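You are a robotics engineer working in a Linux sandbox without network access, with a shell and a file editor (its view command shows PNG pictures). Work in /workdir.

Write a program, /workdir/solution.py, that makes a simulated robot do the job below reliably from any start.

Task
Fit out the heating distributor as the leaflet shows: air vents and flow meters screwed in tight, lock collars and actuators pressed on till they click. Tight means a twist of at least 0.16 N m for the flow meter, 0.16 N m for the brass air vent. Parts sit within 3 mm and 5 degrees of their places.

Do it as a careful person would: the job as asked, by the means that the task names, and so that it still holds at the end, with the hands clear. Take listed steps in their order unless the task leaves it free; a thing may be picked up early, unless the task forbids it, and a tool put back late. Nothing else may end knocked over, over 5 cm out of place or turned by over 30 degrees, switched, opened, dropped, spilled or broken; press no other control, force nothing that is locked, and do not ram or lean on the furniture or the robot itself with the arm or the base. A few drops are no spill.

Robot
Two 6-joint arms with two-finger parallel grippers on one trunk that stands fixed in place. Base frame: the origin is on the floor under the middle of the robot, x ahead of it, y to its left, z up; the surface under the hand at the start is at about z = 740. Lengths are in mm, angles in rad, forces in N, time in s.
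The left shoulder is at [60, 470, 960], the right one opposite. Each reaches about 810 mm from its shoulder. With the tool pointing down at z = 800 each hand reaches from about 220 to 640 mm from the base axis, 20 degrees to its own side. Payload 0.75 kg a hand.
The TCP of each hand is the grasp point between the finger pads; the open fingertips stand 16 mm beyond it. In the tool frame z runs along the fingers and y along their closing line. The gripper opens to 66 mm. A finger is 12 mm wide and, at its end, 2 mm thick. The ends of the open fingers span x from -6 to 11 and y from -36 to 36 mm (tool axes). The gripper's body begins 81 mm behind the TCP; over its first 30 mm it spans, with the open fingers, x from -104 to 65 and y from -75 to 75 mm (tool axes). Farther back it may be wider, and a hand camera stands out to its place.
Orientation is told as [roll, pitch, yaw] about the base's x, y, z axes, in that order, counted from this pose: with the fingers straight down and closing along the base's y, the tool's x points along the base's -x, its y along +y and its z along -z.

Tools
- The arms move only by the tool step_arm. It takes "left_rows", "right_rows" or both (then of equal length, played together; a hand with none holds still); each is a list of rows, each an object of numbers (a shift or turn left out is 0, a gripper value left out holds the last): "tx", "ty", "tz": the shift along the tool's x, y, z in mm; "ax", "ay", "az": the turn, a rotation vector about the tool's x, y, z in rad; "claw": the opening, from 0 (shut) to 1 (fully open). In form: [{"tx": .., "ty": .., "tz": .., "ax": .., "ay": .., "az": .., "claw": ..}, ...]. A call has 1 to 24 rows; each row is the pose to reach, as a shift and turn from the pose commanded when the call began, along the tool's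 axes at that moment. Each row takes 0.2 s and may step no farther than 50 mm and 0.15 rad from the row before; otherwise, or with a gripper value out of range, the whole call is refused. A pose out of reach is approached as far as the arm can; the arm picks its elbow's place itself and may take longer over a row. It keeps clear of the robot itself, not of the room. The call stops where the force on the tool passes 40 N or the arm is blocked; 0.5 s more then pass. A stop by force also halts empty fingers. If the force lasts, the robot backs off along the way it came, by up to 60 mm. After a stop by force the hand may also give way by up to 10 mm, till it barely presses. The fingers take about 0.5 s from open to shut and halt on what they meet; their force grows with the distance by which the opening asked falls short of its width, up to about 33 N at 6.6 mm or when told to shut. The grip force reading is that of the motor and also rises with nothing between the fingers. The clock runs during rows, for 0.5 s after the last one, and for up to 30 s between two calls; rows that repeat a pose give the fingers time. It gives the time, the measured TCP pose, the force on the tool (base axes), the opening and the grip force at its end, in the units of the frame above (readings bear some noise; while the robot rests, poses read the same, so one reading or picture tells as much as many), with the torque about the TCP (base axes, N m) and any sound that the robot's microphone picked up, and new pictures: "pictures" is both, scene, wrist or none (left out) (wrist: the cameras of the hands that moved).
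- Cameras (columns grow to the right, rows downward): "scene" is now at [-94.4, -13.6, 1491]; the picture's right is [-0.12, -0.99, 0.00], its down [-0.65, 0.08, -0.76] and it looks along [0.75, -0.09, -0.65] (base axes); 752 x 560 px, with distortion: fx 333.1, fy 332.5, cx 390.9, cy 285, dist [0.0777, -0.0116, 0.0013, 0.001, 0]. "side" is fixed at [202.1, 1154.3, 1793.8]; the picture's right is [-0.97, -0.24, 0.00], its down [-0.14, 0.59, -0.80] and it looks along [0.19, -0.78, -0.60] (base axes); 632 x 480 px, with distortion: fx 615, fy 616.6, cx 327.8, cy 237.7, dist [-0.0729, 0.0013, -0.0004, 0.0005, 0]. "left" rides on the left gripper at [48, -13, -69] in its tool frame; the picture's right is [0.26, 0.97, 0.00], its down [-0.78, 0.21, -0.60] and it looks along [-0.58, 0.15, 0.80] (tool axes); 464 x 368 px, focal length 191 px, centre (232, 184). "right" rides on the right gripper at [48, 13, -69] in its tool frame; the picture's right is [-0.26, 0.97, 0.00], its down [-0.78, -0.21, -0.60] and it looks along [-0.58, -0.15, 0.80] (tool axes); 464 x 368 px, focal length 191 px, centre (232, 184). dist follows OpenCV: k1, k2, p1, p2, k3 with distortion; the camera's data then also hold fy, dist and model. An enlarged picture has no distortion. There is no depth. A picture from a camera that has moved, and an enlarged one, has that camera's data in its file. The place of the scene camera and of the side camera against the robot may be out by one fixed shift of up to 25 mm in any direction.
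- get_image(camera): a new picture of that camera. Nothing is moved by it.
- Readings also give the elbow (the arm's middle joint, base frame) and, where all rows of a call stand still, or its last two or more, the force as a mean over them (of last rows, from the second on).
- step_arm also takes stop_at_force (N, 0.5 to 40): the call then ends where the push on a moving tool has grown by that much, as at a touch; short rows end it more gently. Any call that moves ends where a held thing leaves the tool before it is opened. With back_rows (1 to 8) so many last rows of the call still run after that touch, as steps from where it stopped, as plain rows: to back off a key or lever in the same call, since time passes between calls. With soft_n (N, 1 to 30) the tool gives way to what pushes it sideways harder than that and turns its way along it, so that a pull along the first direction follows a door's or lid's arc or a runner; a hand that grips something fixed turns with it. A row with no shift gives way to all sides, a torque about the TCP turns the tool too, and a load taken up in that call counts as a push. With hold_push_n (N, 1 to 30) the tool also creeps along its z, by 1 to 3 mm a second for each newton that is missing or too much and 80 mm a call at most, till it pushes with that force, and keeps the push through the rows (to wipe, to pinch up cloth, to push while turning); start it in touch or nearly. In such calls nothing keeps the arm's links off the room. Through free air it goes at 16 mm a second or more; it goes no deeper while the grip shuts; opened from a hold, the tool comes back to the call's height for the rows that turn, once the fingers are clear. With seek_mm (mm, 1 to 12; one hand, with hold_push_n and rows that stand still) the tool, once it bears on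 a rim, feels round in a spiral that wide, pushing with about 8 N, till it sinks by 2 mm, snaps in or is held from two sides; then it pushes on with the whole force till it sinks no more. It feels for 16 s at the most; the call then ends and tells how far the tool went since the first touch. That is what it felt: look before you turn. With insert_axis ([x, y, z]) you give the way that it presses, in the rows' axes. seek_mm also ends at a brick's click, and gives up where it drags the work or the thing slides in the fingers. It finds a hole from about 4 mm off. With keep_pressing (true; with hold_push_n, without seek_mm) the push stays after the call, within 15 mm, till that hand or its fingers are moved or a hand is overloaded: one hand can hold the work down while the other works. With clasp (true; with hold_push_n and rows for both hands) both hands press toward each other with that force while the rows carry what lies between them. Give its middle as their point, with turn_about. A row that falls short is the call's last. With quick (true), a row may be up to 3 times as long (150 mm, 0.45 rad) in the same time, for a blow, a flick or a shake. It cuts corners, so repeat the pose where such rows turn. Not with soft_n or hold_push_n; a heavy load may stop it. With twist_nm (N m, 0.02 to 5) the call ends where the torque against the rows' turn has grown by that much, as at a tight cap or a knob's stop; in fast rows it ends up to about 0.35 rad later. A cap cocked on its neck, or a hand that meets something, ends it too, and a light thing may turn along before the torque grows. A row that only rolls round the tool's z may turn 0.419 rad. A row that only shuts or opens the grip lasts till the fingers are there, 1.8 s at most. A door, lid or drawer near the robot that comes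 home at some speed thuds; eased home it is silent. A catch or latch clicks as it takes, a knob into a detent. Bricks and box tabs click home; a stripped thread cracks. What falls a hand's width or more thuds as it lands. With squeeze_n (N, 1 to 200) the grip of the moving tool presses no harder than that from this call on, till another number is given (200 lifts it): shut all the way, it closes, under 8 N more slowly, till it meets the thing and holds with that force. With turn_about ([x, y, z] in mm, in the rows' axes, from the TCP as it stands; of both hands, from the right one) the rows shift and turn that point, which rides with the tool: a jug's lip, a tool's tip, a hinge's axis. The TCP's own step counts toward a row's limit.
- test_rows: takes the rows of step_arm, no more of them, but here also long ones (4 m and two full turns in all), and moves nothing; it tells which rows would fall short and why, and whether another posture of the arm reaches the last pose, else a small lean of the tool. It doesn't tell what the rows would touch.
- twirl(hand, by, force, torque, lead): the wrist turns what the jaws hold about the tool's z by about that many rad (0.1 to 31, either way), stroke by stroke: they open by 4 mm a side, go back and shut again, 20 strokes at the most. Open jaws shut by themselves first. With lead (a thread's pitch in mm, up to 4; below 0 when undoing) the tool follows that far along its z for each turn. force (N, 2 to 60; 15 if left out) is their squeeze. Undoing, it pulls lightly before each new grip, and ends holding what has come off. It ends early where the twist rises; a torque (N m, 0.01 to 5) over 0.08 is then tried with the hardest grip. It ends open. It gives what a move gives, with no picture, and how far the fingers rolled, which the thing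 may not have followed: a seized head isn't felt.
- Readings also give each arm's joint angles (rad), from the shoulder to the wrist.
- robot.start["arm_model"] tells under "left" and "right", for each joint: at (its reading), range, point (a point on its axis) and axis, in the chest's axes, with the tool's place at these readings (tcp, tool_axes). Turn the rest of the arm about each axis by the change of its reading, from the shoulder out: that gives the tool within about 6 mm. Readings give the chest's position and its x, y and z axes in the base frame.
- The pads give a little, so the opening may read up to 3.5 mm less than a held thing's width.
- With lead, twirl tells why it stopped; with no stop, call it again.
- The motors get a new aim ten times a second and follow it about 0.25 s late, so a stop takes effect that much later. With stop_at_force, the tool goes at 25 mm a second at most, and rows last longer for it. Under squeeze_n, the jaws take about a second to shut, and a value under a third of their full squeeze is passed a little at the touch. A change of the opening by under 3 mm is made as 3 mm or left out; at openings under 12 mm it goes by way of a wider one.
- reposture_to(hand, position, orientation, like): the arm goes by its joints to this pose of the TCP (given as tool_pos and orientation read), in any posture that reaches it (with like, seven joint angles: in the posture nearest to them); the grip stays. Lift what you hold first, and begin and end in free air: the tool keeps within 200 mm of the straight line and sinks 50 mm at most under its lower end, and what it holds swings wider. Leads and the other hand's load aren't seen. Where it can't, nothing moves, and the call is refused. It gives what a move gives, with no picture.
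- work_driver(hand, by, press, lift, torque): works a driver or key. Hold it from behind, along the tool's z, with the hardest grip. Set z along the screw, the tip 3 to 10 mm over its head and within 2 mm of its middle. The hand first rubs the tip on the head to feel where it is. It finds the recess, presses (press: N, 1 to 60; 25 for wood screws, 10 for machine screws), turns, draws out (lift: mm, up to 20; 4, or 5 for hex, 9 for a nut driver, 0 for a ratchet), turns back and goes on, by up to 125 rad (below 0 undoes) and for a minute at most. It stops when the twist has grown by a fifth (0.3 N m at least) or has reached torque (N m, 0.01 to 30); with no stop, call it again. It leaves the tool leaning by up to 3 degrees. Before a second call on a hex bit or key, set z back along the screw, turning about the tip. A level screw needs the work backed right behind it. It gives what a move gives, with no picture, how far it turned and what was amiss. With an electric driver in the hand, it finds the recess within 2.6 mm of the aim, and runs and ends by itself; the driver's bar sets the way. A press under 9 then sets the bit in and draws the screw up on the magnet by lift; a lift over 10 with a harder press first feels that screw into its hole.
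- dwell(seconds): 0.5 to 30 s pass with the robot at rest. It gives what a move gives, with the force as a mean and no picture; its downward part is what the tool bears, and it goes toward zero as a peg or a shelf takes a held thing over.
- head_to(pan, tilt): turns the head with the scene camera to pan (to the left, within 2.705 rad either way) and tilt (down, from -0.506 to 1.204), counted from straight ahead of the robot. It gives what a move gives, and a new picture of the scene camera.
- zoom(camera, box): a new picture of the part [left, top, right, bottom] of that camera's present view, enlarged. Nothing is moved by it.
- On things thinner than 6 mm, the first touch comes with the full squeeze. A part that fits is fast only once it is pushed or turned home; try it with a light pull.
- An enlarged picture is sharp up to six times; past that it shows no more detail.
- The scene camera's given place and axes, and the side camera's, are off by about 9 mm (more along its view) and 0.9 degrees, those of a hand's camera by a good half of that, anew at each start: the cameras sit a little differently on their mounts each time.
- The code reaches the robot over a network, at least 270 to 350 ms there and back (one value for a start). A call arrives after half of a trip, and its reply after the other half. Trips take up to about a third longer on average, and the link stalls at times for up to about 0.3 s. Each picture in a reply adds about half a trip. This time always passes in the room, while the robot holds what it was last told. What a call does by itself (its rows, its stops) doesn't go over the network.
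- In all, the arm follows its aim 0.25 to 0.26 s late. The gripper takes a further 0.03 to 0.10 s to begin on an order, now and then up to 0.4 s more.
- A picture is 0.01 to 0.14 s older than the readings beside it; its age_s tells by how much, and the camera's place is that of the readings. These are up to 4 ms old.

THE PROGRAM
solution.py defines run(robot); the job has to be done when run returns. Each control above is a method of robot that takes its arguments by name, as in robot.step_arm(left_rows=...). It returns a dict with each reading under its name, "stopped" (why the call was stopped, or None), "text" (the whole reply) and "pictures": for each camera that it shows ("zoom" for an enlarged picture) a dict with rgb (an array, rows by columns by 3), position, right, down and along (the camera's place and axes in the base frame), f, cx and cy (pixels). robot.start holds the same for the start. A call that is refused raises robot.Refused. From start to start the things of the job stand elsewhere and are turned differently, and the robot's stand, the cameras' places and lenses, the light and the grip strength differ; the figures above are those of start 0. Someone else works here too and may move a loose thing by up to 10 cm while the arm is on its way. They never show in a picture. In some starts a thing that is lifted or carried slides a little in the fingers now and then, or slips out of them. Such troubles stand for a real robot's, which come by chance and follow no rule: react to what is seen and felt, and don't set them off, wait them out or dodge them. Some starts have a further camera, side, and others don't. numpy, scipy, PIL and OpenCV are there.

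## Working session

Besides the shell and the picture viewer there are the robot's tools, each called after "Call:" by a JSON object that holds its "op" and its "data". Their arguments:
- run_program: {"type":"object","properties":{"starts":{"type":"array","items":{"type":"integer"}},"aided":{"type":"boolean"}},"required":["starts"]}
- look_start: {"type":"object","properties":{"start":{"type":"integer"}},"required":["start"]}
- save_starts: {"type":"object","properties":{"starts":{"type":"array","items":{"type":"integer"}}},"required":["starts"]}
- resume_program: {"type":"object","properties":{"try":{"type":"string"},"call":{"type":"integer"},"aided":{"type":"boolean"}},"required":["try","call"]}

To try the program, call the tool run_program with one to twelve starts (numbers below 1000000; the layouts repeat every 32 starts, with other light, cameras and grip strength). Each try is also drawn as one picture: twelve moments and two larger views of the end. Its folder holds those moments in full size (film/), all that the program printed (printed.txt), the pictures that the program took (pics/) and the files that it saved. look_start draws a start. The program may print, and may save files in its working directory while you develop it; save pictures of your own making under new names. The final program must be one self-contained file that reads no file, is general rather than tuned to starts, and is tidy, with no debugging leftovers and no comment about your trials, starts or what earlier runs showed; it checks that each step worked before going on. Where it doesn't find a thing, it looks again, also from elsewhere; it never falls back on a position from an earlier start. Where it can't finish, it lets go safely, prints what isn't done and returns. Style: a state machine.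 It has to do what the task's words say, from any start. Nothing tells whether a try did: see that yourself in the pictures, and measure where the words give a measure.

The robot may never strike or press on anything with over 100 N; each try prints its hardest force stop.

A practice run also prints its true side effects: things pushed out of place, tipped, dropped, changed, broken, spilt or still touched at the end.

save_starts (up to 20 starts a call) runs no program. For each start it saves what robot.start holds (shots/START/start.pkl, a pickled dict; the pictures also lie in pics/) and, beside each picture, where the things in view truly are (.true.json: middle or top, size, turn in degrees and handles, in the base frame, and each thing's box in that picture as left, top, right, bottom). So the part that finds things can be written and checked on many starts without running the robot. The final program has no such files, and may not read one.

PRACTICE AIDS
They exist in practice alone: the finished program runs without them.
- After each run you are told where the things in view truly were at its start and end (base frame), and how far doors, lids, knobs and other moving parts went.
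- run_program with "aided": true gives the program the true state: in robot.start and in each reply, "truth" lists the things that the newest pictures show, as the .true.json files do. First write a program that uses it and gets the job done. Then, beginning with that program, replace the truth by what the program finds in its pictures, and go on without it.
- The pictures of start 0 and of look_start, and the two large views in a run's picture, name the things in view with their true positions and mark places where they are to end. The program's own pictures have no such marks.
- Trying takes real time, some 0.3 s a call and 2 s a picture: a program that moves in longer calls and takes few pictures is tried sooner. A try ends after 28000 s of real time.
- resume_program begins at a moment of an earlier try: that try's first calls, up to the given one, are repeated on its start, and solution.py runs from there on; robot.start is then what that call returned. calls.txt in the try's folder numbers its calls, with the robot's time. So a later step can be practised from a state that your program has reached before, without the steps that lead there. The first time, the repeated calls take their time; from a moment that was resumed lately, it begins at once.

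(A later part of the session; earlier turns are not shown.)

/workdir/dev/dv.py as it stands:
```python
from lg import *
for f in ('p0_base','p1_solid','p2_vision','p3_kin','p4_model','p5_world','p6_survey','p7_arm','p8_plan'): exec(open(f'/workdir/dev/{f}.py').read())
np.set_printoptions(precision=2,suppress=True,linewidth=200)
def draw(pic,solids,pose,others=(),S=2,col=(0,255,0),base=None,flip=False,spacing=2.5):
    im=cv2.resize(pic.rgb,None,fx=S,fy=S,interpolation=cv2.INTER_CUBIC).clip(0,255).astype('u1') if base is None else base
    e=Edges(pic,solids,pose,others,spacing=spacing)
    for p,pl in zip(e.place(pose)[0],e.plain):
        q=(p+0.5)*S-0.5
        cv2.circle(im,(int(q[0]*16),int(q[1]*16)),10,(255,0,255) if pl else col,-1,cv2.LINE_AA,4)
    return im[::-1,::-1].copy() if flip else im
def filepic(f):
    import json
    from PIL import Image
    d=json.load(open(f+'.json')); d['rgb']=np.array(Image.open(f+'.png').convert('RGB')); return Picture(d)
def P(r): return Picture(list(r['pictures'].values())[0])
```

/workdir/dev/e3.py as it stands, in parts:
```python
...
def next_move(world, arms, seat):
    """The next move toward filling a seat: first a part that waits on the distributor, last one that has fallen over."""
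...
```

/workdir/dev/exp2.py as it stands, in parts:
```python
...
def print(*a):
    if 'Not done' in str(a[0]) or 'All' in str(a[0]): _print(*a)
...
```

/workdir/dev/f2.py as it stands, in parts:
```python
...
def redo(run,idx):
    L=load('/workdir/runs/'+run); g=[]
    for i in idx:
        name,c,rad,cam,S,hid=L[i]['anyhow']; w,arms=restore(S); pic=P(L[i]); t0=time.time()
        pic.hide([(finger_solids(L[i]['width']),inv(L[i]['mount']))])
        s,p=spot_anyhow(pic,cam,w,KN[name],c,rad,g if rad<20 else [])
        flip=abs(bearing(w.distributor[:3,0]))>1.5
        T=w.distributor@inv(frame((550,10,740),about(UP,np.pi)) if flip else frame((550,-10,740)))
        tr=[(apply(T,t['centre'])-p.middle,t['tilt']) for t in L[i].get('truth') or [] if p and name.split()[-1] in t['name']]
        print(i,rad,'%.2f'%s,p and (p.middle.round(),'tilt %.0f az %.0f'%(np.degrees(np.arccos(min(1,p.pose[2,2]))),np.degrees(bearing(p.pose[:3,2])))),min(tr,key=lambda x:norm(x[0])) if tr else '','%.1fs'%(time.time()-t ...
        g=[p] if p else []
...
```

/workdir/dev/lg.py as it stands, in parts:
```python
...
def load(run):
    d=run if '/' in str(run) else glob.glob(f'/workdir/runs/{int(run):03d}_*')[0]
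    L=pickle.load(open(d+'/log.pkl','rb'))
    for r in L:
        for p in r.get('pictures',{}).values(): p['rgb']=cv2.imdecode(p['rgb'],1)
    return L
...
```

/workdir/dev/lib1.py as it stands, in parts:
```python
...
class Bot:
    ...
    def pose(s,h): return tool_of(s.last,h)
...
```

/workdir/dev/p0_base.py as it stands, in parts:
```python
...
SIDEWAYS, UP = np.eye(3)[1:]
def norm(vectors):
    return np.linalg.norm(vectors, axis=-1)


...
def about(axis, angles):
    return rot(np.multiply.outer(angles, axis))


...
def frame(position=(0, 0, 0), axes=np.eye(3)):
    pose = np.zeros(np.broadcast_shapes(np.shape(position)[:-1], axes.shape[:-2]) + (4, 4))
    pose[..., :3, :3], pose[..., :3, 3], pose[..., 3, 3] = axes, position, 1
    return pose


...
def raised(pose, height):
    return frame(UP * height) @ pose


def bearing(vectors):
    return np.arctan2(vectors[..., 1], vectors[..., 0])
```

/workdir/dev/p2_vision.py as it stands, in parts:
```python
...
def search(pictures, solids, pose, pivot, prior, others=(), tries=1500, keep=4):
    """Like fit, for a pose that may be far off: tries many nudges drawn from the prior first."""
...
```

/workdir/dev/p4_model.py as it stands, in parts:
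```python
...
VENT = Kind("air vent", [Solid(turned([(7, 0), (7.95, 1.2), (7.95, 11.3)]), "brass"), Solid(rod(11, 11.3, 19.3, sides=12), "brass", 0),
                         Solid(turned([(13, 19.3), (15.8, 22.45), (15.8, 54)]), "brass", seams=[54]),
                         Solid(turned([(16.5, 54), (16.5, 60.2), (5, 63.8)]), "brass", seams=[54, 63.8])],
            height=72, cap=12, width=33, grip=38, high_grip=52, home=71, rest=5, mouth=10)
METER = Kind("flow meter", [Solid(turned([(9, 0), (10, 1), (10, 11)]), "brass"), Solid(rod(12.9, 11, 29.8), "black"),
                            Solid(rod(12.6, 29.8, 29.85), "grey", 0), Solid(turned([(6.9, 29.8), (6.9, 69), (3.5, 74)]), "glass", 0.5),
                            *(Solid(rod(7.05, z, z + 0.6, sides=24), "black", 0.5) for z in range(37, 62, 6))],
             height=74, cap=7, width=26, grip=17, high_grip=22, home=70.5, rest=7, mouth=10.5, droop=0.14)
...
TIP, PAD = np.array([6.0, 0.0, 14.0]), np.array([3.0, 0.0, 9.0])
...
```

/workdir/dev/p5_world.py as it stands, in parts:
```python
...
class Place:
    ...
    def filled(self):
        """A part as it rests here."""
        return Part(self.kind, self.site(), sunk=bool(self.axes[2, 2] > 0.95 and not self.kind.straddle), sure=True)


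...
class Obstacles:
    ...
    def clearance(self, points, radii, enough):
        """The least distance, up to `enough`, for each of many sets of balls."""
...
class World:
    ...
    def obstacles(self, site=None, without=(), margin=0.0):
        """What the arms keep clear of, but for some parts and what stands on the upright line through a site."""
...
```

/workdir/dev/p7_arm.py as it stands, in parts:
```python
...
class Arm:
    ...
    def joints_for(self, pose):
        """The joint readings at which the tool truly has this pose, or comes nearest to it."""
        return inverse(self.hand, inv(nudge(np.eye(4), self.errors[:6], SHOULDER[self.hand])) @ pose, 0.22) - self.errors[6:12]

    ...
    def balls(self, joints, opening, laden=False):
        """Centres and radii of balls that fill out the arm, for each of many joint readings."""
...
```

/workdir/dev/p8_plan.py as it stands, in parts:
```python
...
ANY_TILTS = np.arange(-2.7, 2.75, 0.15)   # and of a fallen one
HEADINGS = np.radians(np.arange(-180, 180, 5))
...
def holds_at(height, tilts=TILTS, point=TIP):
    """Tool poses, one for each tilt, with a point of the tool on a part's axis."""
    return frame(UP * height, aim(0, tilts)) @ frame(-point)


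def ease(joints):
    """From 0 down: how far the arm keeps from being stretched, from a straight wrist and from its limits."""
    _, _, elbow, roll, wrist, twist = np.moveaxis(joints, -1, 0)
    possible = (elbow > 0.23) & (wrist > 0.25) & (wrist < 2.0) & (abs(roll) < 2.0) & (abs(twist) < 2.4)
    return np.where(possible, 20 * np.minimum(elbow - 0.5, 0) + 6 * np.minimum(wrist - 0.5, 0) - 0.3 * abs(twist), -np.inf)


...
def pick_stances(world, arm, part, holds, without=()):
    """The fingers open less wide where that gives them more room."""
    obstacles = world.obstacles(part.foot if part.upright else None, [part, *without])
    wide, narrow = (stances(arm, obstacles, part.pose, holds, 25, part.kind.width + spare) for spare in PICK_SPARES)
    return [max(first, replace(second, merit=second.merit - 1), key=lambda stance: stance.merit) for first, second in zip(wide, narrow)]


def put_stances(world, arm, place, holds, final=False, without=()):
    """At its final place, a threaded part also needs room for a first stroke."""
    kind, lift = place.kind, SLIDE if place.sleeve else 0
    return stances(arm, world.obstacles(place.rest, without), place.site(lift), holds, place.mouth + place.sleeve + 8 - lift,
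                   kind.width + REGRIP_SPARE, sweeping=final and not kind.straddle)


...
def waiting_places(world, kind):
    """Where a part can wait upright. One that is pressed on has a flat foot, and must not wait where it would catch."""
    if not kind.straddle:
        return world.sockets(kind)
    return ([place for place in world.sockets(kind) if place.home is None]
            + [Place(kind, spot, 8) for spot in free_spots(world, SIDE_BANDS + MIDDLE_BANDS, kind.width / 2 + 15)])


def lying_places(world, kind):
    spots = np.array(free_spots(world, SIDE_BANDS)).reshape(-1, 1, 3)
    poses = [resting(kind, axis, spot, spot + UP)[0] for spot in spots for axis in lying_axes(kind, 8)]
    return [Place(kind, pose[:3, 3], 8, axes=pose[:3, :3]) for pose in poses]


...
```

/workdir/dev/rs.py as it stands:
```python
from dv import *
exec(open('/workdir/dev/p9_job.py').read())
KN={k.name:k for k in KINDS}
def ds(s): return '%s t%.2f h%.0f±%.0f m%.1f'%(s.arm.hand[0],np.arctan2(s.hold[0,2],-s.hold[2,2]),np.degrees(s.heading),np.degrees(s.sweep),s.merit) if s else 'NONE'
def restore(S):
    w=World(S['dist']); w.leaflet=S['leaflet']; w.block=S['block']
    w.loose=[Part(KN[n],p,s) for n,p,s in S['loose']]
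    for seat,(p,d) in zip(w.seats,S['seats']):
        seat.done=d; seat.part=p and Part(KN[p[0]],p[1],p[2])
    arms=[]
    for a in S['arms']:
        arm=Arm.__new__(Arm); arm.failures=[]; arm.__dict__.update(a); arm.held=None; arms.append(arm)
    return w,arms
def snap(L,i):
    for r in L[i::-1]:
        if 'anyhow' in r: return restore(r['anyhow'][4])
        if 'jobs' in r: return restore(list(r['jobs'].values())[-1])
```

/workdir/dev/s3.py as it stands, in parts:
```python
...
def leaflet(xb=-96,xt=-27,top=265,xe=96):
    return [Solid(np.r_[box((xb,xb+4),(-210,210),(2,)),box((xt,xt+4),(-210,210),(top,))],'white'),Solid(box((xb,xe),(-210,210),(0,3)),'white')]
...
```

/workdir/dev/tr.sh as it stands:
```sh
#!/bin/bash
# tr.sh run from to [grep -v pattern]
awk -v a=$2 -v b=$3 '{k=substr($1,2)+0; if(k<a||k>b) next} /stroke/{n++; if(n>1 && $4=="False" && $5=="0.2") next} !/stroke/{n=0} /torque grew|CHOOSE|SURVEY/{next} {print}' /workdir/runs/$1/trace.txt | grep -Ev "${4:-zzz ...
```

```bash
cd /workdir/dev && ./tr.sh 023_start5 1273 1365 'settled|bearings' | cut -c1-130; cat > q4.py <<'E'
from rs import *
import time
L=load('/workdir/runs/'+sys.argv[1]); 
for i in map(int,sys.argv[2:]):
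    S=[r['jobs']['choose'] for r in L[i:] if 'choose' in r.get('jobs',{})][0]; w,arms=restore(S)
    for p in w.loose:
        if p.upright: continue
        print(p.kind.name,p.middle,'tilt %.0f az %.0f'%(np.degrees(np.arccos(p.pose[2,2])),np.degrees(bearing(p.pose[:3,2]))))
        H=holds_at(p.kind.grip+3,ANY_TILTS,PAD); up=waiting_places(w,p.kind); ly=lying_places(w,p.kind)
        for a in arms:
            pk=np.array([s.merit for s in pick_stances(w,a,p,H)])
            if not np.isfinite(pk).any(): continue
            pu=np.max([[s.merit for s in put_stances(w,a,pl,H,False,[p])] for pl in up],0)
            pl=np.max([[s.merit for s in put_stances(w,a,pl,H,False,[p])] for pl in ly],0)
            f=lambda v:' '.join('%2.0f'%x if np.isfinite(x) else ' .' for x in v)
            print('  t*10 ',f(abs(ANY_TILTS)*10)); print(' ',a.hand[0],'pick',f(pk)); print('    up  ',f(pu)); print('    lie ',f(pl))
E
export OMP_NUM_THREADS=1 OPENBLAS_NUM_THREADS=1; python3 q4.py 023_start3 690 & python3 q4.py 023_start1 916 > o1.txt; wait; cat o1.txt
```

```text
[1273] loose act*[ 491 -314] block True
[1273] move actuator [ 490.6 -314.2 759.4] r t0.90 h15±0 m7.5 -> [325. 50. 740.] 7.5
[1273] PICK t=2694 cpu=359
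[1277] find 0.46 n92 [0.2 0.7 0.3] 
[1280] find 0.47 n107 [-0.2 -0.5 0.8] 
[1283] closed 41.6 F[-4.7 -4.4 2.8] Tz 0.16
[1286] hold 0.58 w 41.6 tip [ 1.9 0. 26.3] tilt [-57.3 -1.4] TRUE d[-24.2 -1.7 -67.2] tilt 91
[1286] PUT t=2738 cpu=360
[1291] hold 0.63 w 41.6 tip [ 1.7 -0. 27. ] tilt [0.3 1.8] TRUE d[1.3 1. 0.4] tilt 2
[1295] hold 0.61 w 41.6 tip [ 1.7 -0. 27. ] tilt [ 0.1 -0.1] TRUE d[1. 0.2 0.6] tilt 1
[1297] lower True [ 1.7 0.2 -0.4] to 0.0 F[-1.8 -8.1 3.6] Tz -0.24
[1299] hold 0.57 w 41.6 tip [ 1.7 -0. 27. ] tilt [ 0.1 -0.1] TRUE d[0.5 0.3 0.9] tilt 0
[1307] loose act[325 50] block True
[1307] move actuator [325. 50. 740.] r t0.70 h30±0 m8.1 -> [606.8 -83.6 811.5] 6.9
[1307] PICK t=2778 cpu=370
[1311] find 0.54 n128 [ 2.5 -0.3 -1. ] TRUE d[3.2 0.1 0. ] tilt 0
[1314] find 0.61 n150 [ 0. -0.3 0.4] TRUE d[0.6 0.4 1. ] tilt 0
[1317] closed 41.6 F[0.3 4.5 6. ] Tz -0.23
[1320] hold 0.62 w 41.6 tip [ 2.1 -0. 31.9] tilt [-0.3 0.3] TRUE d[-0.2 0.1 1. ] tilt 0
[1320] PUT t=2806 cpu=371
[1325] hold 0.63 w 41.6 tip [ 2.1 0. 31.9] tilt [3.9 1.4] TRUE d[ 0.7 0.3 -2.6] tilt 4
[1330] hold 0.63 w 41.6 tip [ 2.1 0. 31.9] tilt [0.9 0.9] TRUE d[-0.9 -0.7 -1.4] tilt 1
[1334] lower True [-198.6 83.2 -76.5] to 0.0 F[ 8.9 10.6 16.4] Tz 0.16
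[1336] hold 0.36 w 41.6 tip [ 7. 0. 35.3] tilt [-57.3 -1.2] 
[1336] SETBACK the actuator does not go in
[1336] RECOVER t=2836 cpu=376
[1340] PUT t=2846 cpu=376
[1340] SETBACK there is no room for the actuator as it sits in the fingers
[1340] RECOVER t=2846 cpu=376
[1344] LAY_DOWN t=2859 cpu=376
[1355] EXAMINE t=2904 cpu=376
[1359] anyhow actuator [ 400. -338.] 90 0.04 at [ 329. -338. 762.] tilt 90 az 77 TRUE d[ 36.1 113.5 5.3] tilt 180
[1364] loose block True
[1364] LOOK_AROUND t=2919 cpu=379
air vent [617.91 165.67 754.92] tilt 90 az 16
  t*10  27 26 24 23 21 20 18 17 15 14 12 11  9  8  6  5  3  2  0  1  3  4  6  7  9 10 12 13 15 16 18 19 21 22 24 25 27
  l pick  .  .  .  .  .  .  . -2  .  .  .  .  .  .  .  .  .  .  .  .  .  .  .  .  .  .  .  .  . -2  .  .  .  .  .  .  .
    up    .  .  .  .  .  .  .  .  7  7  7  8  8  8  9  9  9  8  8  8  9  9  9  8  8  7  7  7  5  2 -0  .  .  .  .  .  .
    lie   .  .  0  9  9  9  8  8  8  8  8  8  .  .  .  .  .  .  .  .  .  .  .  2  9  9  9  8  8  8  8  8  8  .  .  .  .
flow meter [334.04 350.65 752.68] tilt 96 az 147
  t*10  27 26 24 23 21 20 18 17 15 14 12 11  9  8  6  5  3  2  0  1  3  4  6  7  9 10 12 13 15 16 18 19 21 22 24 25 27
  l pick  .  .  .  9  9  8  8  7  .  .  .  .  .  .  .  .  .  .  .  .  .  .  .  .  .  .  .  .  .  .  .  .  .  .  .  .  .
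    up    .  .  .  .  .  .  .  .  .  7  7  8  8  8  8  8  8  8  8  8  9  9  9  8  8  7  7  7  6  4 -0  .  .  .  .  .  .
    lie   .  .  9  9  9  8  8  8  8  8  8  .  .  .  .  .  .  .  .  .  .  .  .  .  1  9  9  9  8  8  8  8  8  8  .  .  .
lock collar [ 542.16 -273.92  752.62] tilt 175 az -157
  t*10  27 26 24 23 21 20 18 17 15 14 12 11  9  8  6  5  3  2  0  1  3  4  6  7  9 10 12 13 15 16 18 19 21 22 24 25 27
  r pick  8  7  6  5  .  .  .  .  .  .  .  .  .  .  .  .  .  .  .  .  .  .  .  .  .  .  .  .  .  .  .  .  .  .  6  7  8
    up    .  .  .  .  .  .  .  .  .  .  .  .  .  8  9  9  9  8  8  8  9  9  9  8  8 -4 -1  .  .  .  .  .  .  .  .  .  .
    lie   .  .  2  9  9  9  8  8  8  8  8  8  8  .  .  .  .  .  .  .  .  .  .  3  9  9  9  8  8  8  8  8  8  8  .  .  .
flow meter [540.99  -9.52 749.48] tilt 89 az 100
flow meter [550.57  92.88 757.05] tilt 87 az -123
lock collar [ 527.16 -288.51  752.22] tilt 179 az -21
  t*10  27 26 24 23 21 20 18 17 15 14 12 11  9  8  6  5  3  2  0  1  3  4  6  7  9 10 12 13 15 16 18 19 21 22 24 25 27
  r pick  9  8  7  6  .  .  .  .  .  .  .  .  .  .  .  .  .  .  .  .  .  .  .  .  .  .  .  .  .  .  .  .  .  .  6  8  8
    up    .  .  .  .  .  .  .  .  .  .  .  .  .  8  9  9  9  8  8  8  9  9  8  8  8  7  1  .  .  .  .  .  .  .  .  .  .
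    lie   .  .  2  9  9  9  8  8  8  8  8  8  8  .  .  .  .  .  .  .  .  .  .  3  9  9  9  8  8  8  8  8  8  8  .  .  .
```

```bash
cd /workdir/dev && cat > q5.py <<'E'
import re,glob,numpy as np
for f in sorted(glob.glob('/workdir/runs/0[12]*/trace.txt')):
    if f.split('/')[3][:3]<'017' or '020' in f: continue
    ev=[]; prev=None; n=0; k=0; kind=None
    G={'air':38,'flow':17,'lock':11,'actuator':30}
    for l in open(f):
        m=re.search(r'move (\w+)',l)
        if m: prev=np.array([0,0,G[m[1]]+0.5]); n+=1; k=0; kind=m[1]; lying='t-' in l or 't1.' in l
        m=re.search(r'\[(\d+)\]\s+hold .* tip \[(.*?)\]',l)
        if m and prev is not None:
            t=np.array(m[2].split(),float); k+=1
            if np.linalg.norm(t-prev)>(5.5 if k==1 else 2.5): ev.append(f'{kind}#{n}.{k}:{(t-prev).round()[[0,2]]}')
            prev=t
        if 'left the tool' in l and '>>' in l: ev.append(f'OUT {kind}#{n}.{k}')
    print(f.split('/')[3],n,' '.join(ev))
E
python3 q5.py; cat > q6.py <<'E'
from rs import *
L=load('/workdir/runs/023_start3'); S=[r['jobs']['choose'] for r in L[690:] if 'choose' in r.get('jobs',{})][0]; w,arms=restore(S); a=arms[0]
p=[p for p in w.loose if p.kind is VENT][0]; H=holds_at(41,ANY_TILTS,PAD); print(w.leaflet[:2,3],w.block[:2,3],p.pose[:3,3])
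ob=w.obstacles(None,[p])
for t,h in zip(ANY_TILTS,H):
    poses=p.pose@frame(axes=about(UP,HEADINGS))@h; ok=(abs(poses[:,2,1])<0.1)&(poses[:,2,2]<0)
    if not ok.any() or abs(t)<1: continue
    j=a.joints_for(poses[ok]); print('%.2f'%t,ease(j).round(1),ease(a.joints_for(raised(poses[ok],25))).round(1),ob.clearance(*a.balls(j,43),9).round(1),j[0].round(2))
p=[p for p in w.loose if p.kind is METER][0]; H=holds_at(20,ANY_TILTS,PAD)
f=lambda v:' '.join('%2.0f'%x if np.isfinite(x) else ' .' for x in v)
print('              ',f(abs(ANY_TILTS)*10))
for pl in lying_places(w,METER)[8:]:
    print(pl.rest[:2].round(),'%4.0f'%np.degrees(bearing(pl.axes[:,2])),f([s.merit for s in put_stances(w,a,pl,H,False,[p])]))
E
python3 q6.py
```

```text
017_start1 4 
017_start3 11 
017_start4 11 
017_start5 1 
018_start1 15 
018_start3 14 
018_start4 15 OUT actuator#14.0
018_start5 13 flow#7.2:[1. 6.] lock#9.2:[-0.  2.]
019_start10 14 flow#5.2:[-0.  4.] actuator#11.1:[-1. 18.]
019_start12 14 lock#10.2:[-0.  4.] actuator#12.1:[-2. 14.]
019_start6 14 
019_start7 14 
019_start8 15 OUT air#1.0
019_start9 15 
021_start11 20 actuator#19.2:[0. 5.]
021_start2 16 lock#11.1:[-0. 13.]
022_start11 15 air#3.1:[ 1. 22.]
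022_start2 22 flow#6.1:[-3. -7.]
022_start4 15 OUT air#2.1 air#4.1:[-0. 10.] flow#5.2:[0. 2.] actuator#12.1:[-2. -5.]
023_start1 21 air#7.1:[-5.  1.]
023_start3 15 
023_start5 26 flow#9.1:[-7.  6.] actuator#20.1:[-3.  8.] actuator#22.4:[5. 3.]
[800.43 -33.91] [449.87 270.92] [583.33 155.66 754.72]
-2.70 [-0.2 -0.3] [-0.3 -0.3] [-42.7 -43.8] [-0.76 -0.34  1.16  1.62  0.85  0.82]
-2.55 [-0.3 -0.3] [-0.3 -0.4] [-22.5 -23.7] [-0.73 -0.39  1.15  1.42  0.74  1.  ]
-2.40 [-0.4 -0.4] [-0.4 -0.4] [-3.1 -4.6] [-0.7  -0.43  1.12  1.17  0.67  1.26]
-2.25 [-0.5 -0.5] [-0.5 -0.5] [-3.3 -5.7] [-0.66 -0.44  1.06  0.87  0.67  1.55]
-2.10 [-0.5 -0.6] [-0.6 -0.6] [-2.6 -6.4] [-0.62 -0.43  0.96  0.58  0.73  1.83]
-1.95 [-0.6 -0.6] [-0.6 -0.6] [-2.5 -6.4] [-0.58 -0.39  0.83  0.35  0.85  2.05]
-1.80 [-0.7 -0.7] [-0.7 -0.7] [-1.5 -3.4] [-0.54 -0.33  0.66  0.17  1.02  2.21]
-1.65 [-2.8 -inf] [ -3. -inf] [ 3.2 -1. ] [-0.5  -0.2   0.4   0.04  1.26  2.32]
-1.50 [-inf -inf] [-inf -inf] [9. 9.] [-0.47 -0.12  0.22 -0.07  1.46  2.37]
-1.35 [-inf -inf] [-inf -inf] [9. 9.] [-0.43 -0.11  0.22 -0.17  1.56  2.4 ]
-1.20 [-inf -inf] [-inf -inf] [9. 9.] [-0.4  -0.1   0.22 -0.26  1.67  2.43]
-1.05 [-inf -inf] [-inf -inf] [9. 9.] [-0.38 -0.08  0.22 -0.35  1.78  2.44]
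1.05 [-inf -inf] [-inf -inf] [9. 9.] [-0.37 -0.07  0.22 -0.34  1.77 -0.7 ]
1.20 [-inf -inf] [-inf -inf] [9. 9.] [-0.4  -0.09  0.22 -0.26  1.67 -0.71]
1.35 [-inf -inf] [-inf -inf] [9. 9.] [-0.43 -0.11  0.22 -0.17  1.56 -0.73]
1.50 [-inf -inf] [-inf -inf] [9. 9.] [-0.46 -0.12  0.22 -0.07  1.46 -0.77]
1.65 [-3.9 -inf] [-4.2 -inf] [3.9 2.4] [-0.49 -0.17  0.32  0.04  1.3  -0.82]
1.80 [-0.3 -1.2] [-0.3 -1.3] [ 0.1 -4.1] [-0.53 -0.31  0.62  0.17  1.04 -0.92]
1.95 [-0.3 -0.3] [-0.3 -0.3] [-0.7 -4.6] [-0.57 -0.38  0.81  0.34  0.86 -1.07]
2.10 [-0.4 -0.4] [-0.4 -0.4] [-1.2 -5.5] [-0.61 -0.43  0.94  0.57  0.74 -1.29]
2.25 [-0.5 -0.4] [-0.5 -0.4] [-2.2 -4.3] [-0.65 -0.44  1.04  0.86  0.67 -1.57]
2.40 [-0.6 -0.5] [-0.5 -0.5] [-2.8 -5.8] [-0.69 -0.43  1.11  1.15  0.67 -1.86]
2.55 [-0.6 -0.6] [-0.6 -0.6] [-4.9 -6.3] [-0.72 -0.4   1.15  1.41  0.74 -2.12]
2.70 [-0.7 -0.7] [-0.7 -0.6] [-13.5 -18.1] [-0.75 -0.35  1.16  1.61  0.84 -2.31]
               27 26 24 23 21 20 18 17 15 14 12 11  9  8  6  5  3  2  0  1  3  4  6  7  9 10 12 13 15 16 18 19 21 22 24 25 27
[351. 425.]    0  .  .  .  .  .  .  .  .  .  .  .  .  .  .  .  .  .  .  .  .  .  .  .  .  1  9  9  9  8  8  7  .  .  .  .  .  .
[362. 399.]   45  .  .  8  9  8  7  7  7  7  .  .  .  .  .  .  .  .  .  .  .  .  .  .  .  1  9  9  9  8  8  7  7  7  8  .  .  .
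[388. 388.]   90  .  .  .  9  9  8  8  7  8  8  8  .  .  .  .  .  .  .  .  .  .  .  .  .  1  8  9  8  8  7  8  8  8  .  .  .  .
[413. 399.]  135  .  .  .  9  9  8  8  8  7  7  7  .  .  .  .  .  .  .  .  .  .  .  .  .  1  9  8  7  7  7  .  .  .  .  .  .  .
[424. 425.]  180  .  .  9  9  9  8  8  8  6  .  .  .  .  .  .  .  .  .  .  .  .  .  .  .  .  .  .  .  .  .  .  .  .  .  .  .  .
[413. 451.] -135  .  .  9  9  9  8  8  8  7  7  8  .  .  .  .  .  .  .  .  .  .  .  .  .  1  9  8  8  7  7  7  .  .  .  .  .  .
[388. 462.]  -90  .  .  8  9  9  8  8  7  8  8  8  .  .  .  .  .  .  .  .  .  .  .  .  .  .  2  9  8  8  8  8  8  8  8  .  .  .
[362. 451.]  -45  .  .  9  8  7  7  7  7  .  .  .  .  .  .  .  .  .  .  .  .  .  .  .  .  .  .  9  9  8  8  7  7  7  7  .  .  .
```

```bash
cd /workdir/dev && grep -n "loose\|CHOOSE" ../runs/023_start3/trace.txt | awk -F'[][]' '$2>540 && $2<570' | cut -c1-150; cat > q7.py <<'E'
from rs import *
L=load('/workdir/runs/023_start3'); S=[r['jobs']['choose'] for r in L[550:] if 'choose' in r.get('jobs',{})][0]; w,arms=restore(S); a=arms[0]
p=[p for p in w.loose if p.kind is METER][0]; H=holds_at(20,ANY_TILTS,PAD)
f=lambda v:' '.join('%2.0f'%x if np.isfinite(x) else ' .' for x in v)
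print('              ',f(abs(ANY_TILTS)*10))
for pl in lying_places(w,METER)[8:]:
    print(pl.rest[:2].round(),'%4.0f'%np.degrees(bearing(pl.axes[:,2])),f([s.merit for s in pick_stances(w,a,pl.filled(),H,[p])]))
for pl in waiting_places(w,METER): print(pl.rest[:2].round(),'    ',f([s.merit for s in put_stances(w,a,pl,H,False,[p])]))
m=next_move(w,arms,w.seats[4]); print(m and ds(m.stance))
E
python3 q7.py
```

```text
234:[563]   loose ven*[583 156] met*[365 331] col[ 514 -383] col[ 415 -277] col[ 469 -300] act[ 594 -215] act[ 585 -325] act[ 672 -355] block True
235:[563] CHOOSE t=1236 cpu=167
237:[565]   loose ven*[583 156] met*[365 331] col[ 514 -383] col[ 415 -277] col[ 469 -300] act[ 594 -215] act[ 585 -325] act[ 672 -355] block True
238:[565] CHOOSE t=1236 cpu=176
240:[567]   loose ven*[583 156] met*[365 331] col[ 514 -383] col[ 415 -277] col[ 469 -300] act[ 594 -215] act[ 585 -325] act[ 672 -355] block True
241:[567] CHOOSE t=1236 cpu=182
               27 26 24 23 21 20 18 17 15 14 12 11  9  8  6  5  3  2  0  1  3  4  6  7  9 10 12 13 15 16 18 19 21 22 24 25 27
[351. 425.]    0  .  .  .  .  .  .  .  .  .  .  .  .  .  .  .  .  .  .  .  .  .  .  .  .  1  9  9  9  8  8  7  .  .  .  .  .  .
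[362. 399.]   45  .  .  8  9  8  7  7  7  7  .  .  .  .  .  .  .  .  .  .  .  .  .  .  .  1  9  9  9  8  8  7  7  7  8  .  .  .
[388. 388.]   90  .  .  .  9  9  8  8  7  8  8  8  .  .  .  .  .  .  .  .  .  .  .  .  .  1  8  9  8  8  7  8  8  8  .  .  .  .
[413. 399.]  135  .  .  .  9  9  8  8  8  7  7  7  .  .  .  .  .  .  .  .  .  .  .  .  .  1  9  8  7  7  7  .  .  .  .  .  .  .
[424. 425.]  180  .  .  8  9  9  8  8  8  .  .  .  .  .  .  .  .  .  .  .  .  .  .  .  .  .  .  .  .  .  .  .  .  .  .  .  .  .
[413. 451.] -135  .  .  9  9  9  8  8  7  7  7  8  .  .  .  .  .  .  .  .  .  .  .  .  .  1  9  8  8  7  7  7  .  .  .  .  .  .
[388. 462.]  -90  .  .  8  9  9  8  8  7  8  8  8  .  .  .  .  .  .  .  .  .  .  .  .  .  .  2  9  8  8  8  8  8  8  8  .  .  .
[362. 451.]  -45  .  .  9  8  7  7  7  7  .  .  .  .  .  .  .  .  .  .  .  .  .  .  .  .  .  .  9  9  8  8  7  7  7  7  .  .  .
[509.  27.]       .  .  .  .  .  .  .  .  .  7  7  8  8  8  8  8  8  7  .  8  9  9  9  8  8  7  7  7  6  6  4  .  .  .  .  .  .
[389. 239.]       .  .  .  .  .  .  .  .  .  .  .  .  4  5  6  7  7  8  8  7  7  6  5  .  .  .  .  .  .  .  .  .  .  .  .  .  .
[421. 289.]       .  .  .  .  .  .  .  .  .  .  .  .  4  5  6  7  7  8  8  7  7  6  5  .  .  .  .  .  .  .  .  .  .  .  .  .  .
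[454. 340.]       .  .  .  .  .  .  .  .  .  .  .  .  4  5  6  7  7  8  8  7  7  6  5  .  .  .  .  .  .  .  .  .  .  .  .  .  .
None
```

```bash
cd /workdir/dev; ls -la; wc -l p[0-9]_*.py; cat dev.sh; ls /workdir/runs | tail -20
```

```text
total 380756
drwxr-xr-x 5 agent agent      4096 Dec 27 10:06 .
drwxr-xr-x 7 agent agent      4096 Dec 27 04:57 ..
-rw-r--r-- 1 agent agent      1206 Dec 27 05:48 a.txt
-rw-r--r-- 1 agent agent      1680 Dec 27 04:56 a1.py
-rw-r--r-- 1 agent agent     51110 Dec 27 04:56 a1_1.pkl
-rw-r--r-- 1 agent agent      4816 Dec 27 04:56 a1_1.txt
-rw-r--r-- 1 agent agent     51110 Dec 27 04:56 a1_3.pkl
-rw-r--r-- 1 agent agent      4807 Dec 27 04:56 a1_3.txt
-rw-r--r-- 1 agent agent     51110 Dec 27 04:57 a1_9.pkl
-rw-r--r-- 1 agent agent      4679 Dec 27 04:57 a1_9.txt
-rw-r--r-- 1 agent agent      2049 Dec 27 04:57 a2.py
-rw-r--r-- 1 agent agent      2317 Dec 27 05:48 b.txt
drwxr-xr-x 2 agent agent      4096 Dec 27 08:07 bak1
drwxr-xr-x 2 agent agent      4096 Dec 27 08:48 bak2
-rw-r--r-- 1 agent agent 194589925 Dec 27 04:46 c1.pkl
-rw-r--r-- 1 agent agent      3768 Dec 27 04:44 c1.py
-rw-r--r-- 1 agent agent 194591846 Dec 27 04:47 c2.pkl
-rw-r--r-- 1 agent agent       525 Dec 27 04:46 c2.py
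-rw-r--r-- 1 agent agent      1140 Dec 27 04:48 c3.py
-rw-r--r-- 1 agent agent      1099 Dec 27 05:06 c4.py
-rw-r--r-- 1 agent agent      1819 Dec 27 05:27 c5.py
-rw-r--r-- 1 agent agent      3791 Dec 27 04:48 cal.py
-rw-r--r-- 1 agent agent      1406 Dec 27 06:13 cm.py
-rwxr-xr-x 1 agent agent        75 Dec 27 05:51 dev.sh
-rw-r--r-- 1 agent agent      2106 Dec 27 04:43 dm.py
-rw-r--r-- 1 agent agent       931 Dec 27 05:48 dv.py
-rw-r--r-- 1 agent agent      3200 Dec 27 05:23 e0.py
-rw-r--r-- 1 agent agent      1707 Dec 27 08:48 e1.py
-rw-r--r-- 1 agent agent      8322 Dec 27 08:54 e2.py
-rw-r--r-- 1 agent agent      9689 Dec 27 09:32 e3.py
-rw-r--r-- 1 agent agent      1017 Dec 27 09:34 e4.py
-rw-r--r-- 1 agent agent      1281 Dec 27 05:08 e5.py
-rw-r--r-- 1 agent agent      1552 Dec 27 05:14 e6.py
-rw-r--r-- 1 agent agent      1854 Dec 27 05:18 e7.py
-rw-r--r-- 1 agent agent      2176 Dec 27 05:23 e8.py
-rw-r--r-- 1 agent agent       377 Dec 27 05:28 e9.py
-rw-r--r-- 1 agent agent       289 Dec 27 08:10 ed.py
-rw-r--r-- 1 agent agent      1193 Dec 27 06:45 ev.py
-rw-r--r-- 1 agent agent      1984 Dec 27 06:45 ev1.py
-rw-r--r-- 1 agent agent       837 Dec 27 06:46 ev2.py
-rw-r--r-- 1 agent agent       834 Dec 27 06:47 ev3.py
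-rw-r--r-- 1 agent agent       957 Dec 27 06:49 ev4.py
-rw-r--r-- 1 agent agent      2196 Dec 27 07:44 exp1.py
-rw-r--r-- 1 agent agent      1432 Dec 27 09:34 exp2.py
-rw-r--r-- 1 agent agent      2963 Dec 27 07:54 f1.py
-rw-r--r-- 1 agent agent       936 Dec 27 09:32 f2.py
-rw-r--r-- 1 agent agent       509 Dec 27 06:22 h1.py
-rw-r--r-- 1 agent agent      1403 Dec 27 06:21 h2.py
-rw-r--r-- 1 agent agent      1052 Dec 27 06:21 h3.py
-rw-r--r-- 1 agent agent       565 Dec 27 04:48 k1.py
-rw-r--r-- 1 agent agent       944 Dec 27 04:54 k2.py
-rw-r--r-- 1 agent agent       372 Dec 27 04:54 k3.py
-rw-r--r-- 1 agent agent       745 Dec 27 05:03 k4.py
-rw-r--r-- 1 agent agent       667 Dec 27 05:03 k5.py
-rw-r--r-- 1 agent agent       961 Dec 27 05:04 k6.py
-rw-r--r-- 1 agent agent       434 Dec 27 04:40 lg.py
-rw-r--r-- 1 agent agent      2941 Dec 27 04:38 lib0.py
-rw-r--r-- 1 agent agent      2570 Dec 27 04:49 lib1.py
-rw-r--r-- 1 agent agent      1981 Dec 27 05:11 lib2.py
-rw-r--r-- 1 agent agent      6651 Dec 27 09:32 lib3.py
-rw-r--r-- 1 agent agent       386 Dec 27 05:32 m1.py
-rw-r--r-- 1 agent agent       802 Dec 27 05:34 m2.py
-rwxr-xr-x 1 agent agent        55 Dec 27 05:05 mk.sh
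-rw-r--r-- 1 agent agent       632 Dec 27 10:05 o1.txt
-rw-r--r-- 1 agent agent      1473 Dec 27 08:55 o2.txt
-rw-r--r-- 1 agent agent      3177 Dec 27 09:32 o3.txt
drwxr-xr-x 2 agent agent      4096 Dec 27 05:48 old
-rw-r--r-- 1 agent agent      2172 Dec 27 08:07 p0_base.py
-rw-r--r-- 1 agent agent      4493 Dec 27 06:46 p1_solid.py
-rw-r--r-- 1 agent agent     13514 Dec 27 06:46 p2_vision.py
-rw-r--r-- 1 agent agent      2296 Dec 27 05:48 p3_kin.py
-rw-r--r-- 1 agent agent      6636 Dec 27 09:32 p4_model.py
-rw-r--r-- 1 agent agent      8409 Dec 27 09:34 p5_world.py
-rw-r--r-- 1 agent agent     10643 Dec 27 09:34 p6_survey.py
-rw-r--r-- 1 agent agent     16331 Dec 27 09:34 p7_arm.py
-rw-r--r-- 1 agent agent     10451 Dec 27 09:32 p8_plan.py
-rw-r--r-- 1 agent agent     17248 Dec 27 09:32 p9_job.py
-rw-r--r-- 1 agent agent      1212 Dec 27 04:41 prof.py
-rw-r--r-- 1 agent agent       580 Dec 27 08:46 q1.py
-rw-r--r-- 1 agent agent       346 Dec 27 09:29 q2.py
-rw-r--r-- 1 agent agent       569 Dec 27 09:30 q3.py
-rw-r--r-- 1 agent agent      1020 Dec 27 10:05 q4.py
-rw-r--r-- 1 agent agent       800 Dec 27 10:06 q5.py
-rw-r--r-- 1 agent agent       997 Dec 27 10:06 q6.py
-rw-r--r-- 1 agent agent       698 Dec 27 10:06 q7.py
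-rw-r--r-- 1 agent agent      1273 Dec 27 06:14 r1.py
-rw-r--r-- 1 agent agent      1767 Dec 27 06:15 r2.py
-rw-r--r-- 1 agent agent       578 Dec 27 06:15 r3.py
-rw-r--r-- 1 agent agent      1142 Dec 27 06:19 r4.py
-rw-r--r-- 1 agent agent       526 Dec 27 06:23 r5.py
-rw-r--r-- 1 agent agent       509 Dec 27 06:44 r6.py
-rw-r--r-- 1 agent agent       513 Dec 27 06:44 r7.py
-rw-r--r-- 1 agent agent       824 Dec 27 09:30 rs.py
-rw-r--r-- 1 agent agent      6728 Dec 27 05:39 s1.pkl
-rw-r--r-- 1 agent agent      1335 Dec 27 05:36 s1.py
-rw-r--r-- 1 agent agent      1865 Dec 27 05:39 s2.py
-rw-r--r-- 1 agent agent       780 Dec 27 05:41 s3.py
-rw-r--r-- 1 agent agent       890 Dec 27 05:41 s4.py
-rw-r--r-- 1 agent agent      1598 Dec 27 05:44 s5.py
-rw-r--r-- 1 agent agent       636 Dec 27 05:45 s6.py
-rw-r--r-- 1 agent agent       674 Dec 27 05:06 sh.py
-rw-r--r-- 1 agent agent      1066 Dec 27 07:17 st.py
-rw-r--r-- 1 agent agent      1934 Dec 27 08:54 t1.py
-rw-r--r-- 1 agent agent       766 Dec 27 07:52 t2.py
-rw-r--r-- 1 agent agent      1551 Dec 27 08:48 t3.py
-rw-r--r-- 1 agent agent       954 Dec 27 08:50 t4.py
-rwxr-xr-x 1 agent agent       602 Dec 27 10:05 tq.sh
-rwxr-xr-x 1 agent agent       341 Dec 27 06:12 tr.sh
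-rw-r--r-- 1 agent agent      3836 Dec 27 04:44 v.pkl
-rw-r--r-- 1 agent agent       732 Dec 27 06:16 x1.py
   74 p0_base.py
   91 p1_solid.py
  244 p2_vision.py
   46 p3_kin.py
  106 p4_model.py
  175 p5_world.py
  180 p6_survey.py
  299 p7_arm.py
  199 p8_plan.py
  382 p9_job.py
 1796 total
#!/bin/bash
cd /workdir/dev; cat p[0-9]_*.py lib3.py "$@" > ../solution.py
018_start4
018_start5
019_start10
019_start12
019_start6
019_start7
019_start8
019_start9
020_start1
020_start10
020_start3
020_start7
021_start11
021_start2
022_start11
022_start2
022_start4
023_start1
023_start3
023_start5
```

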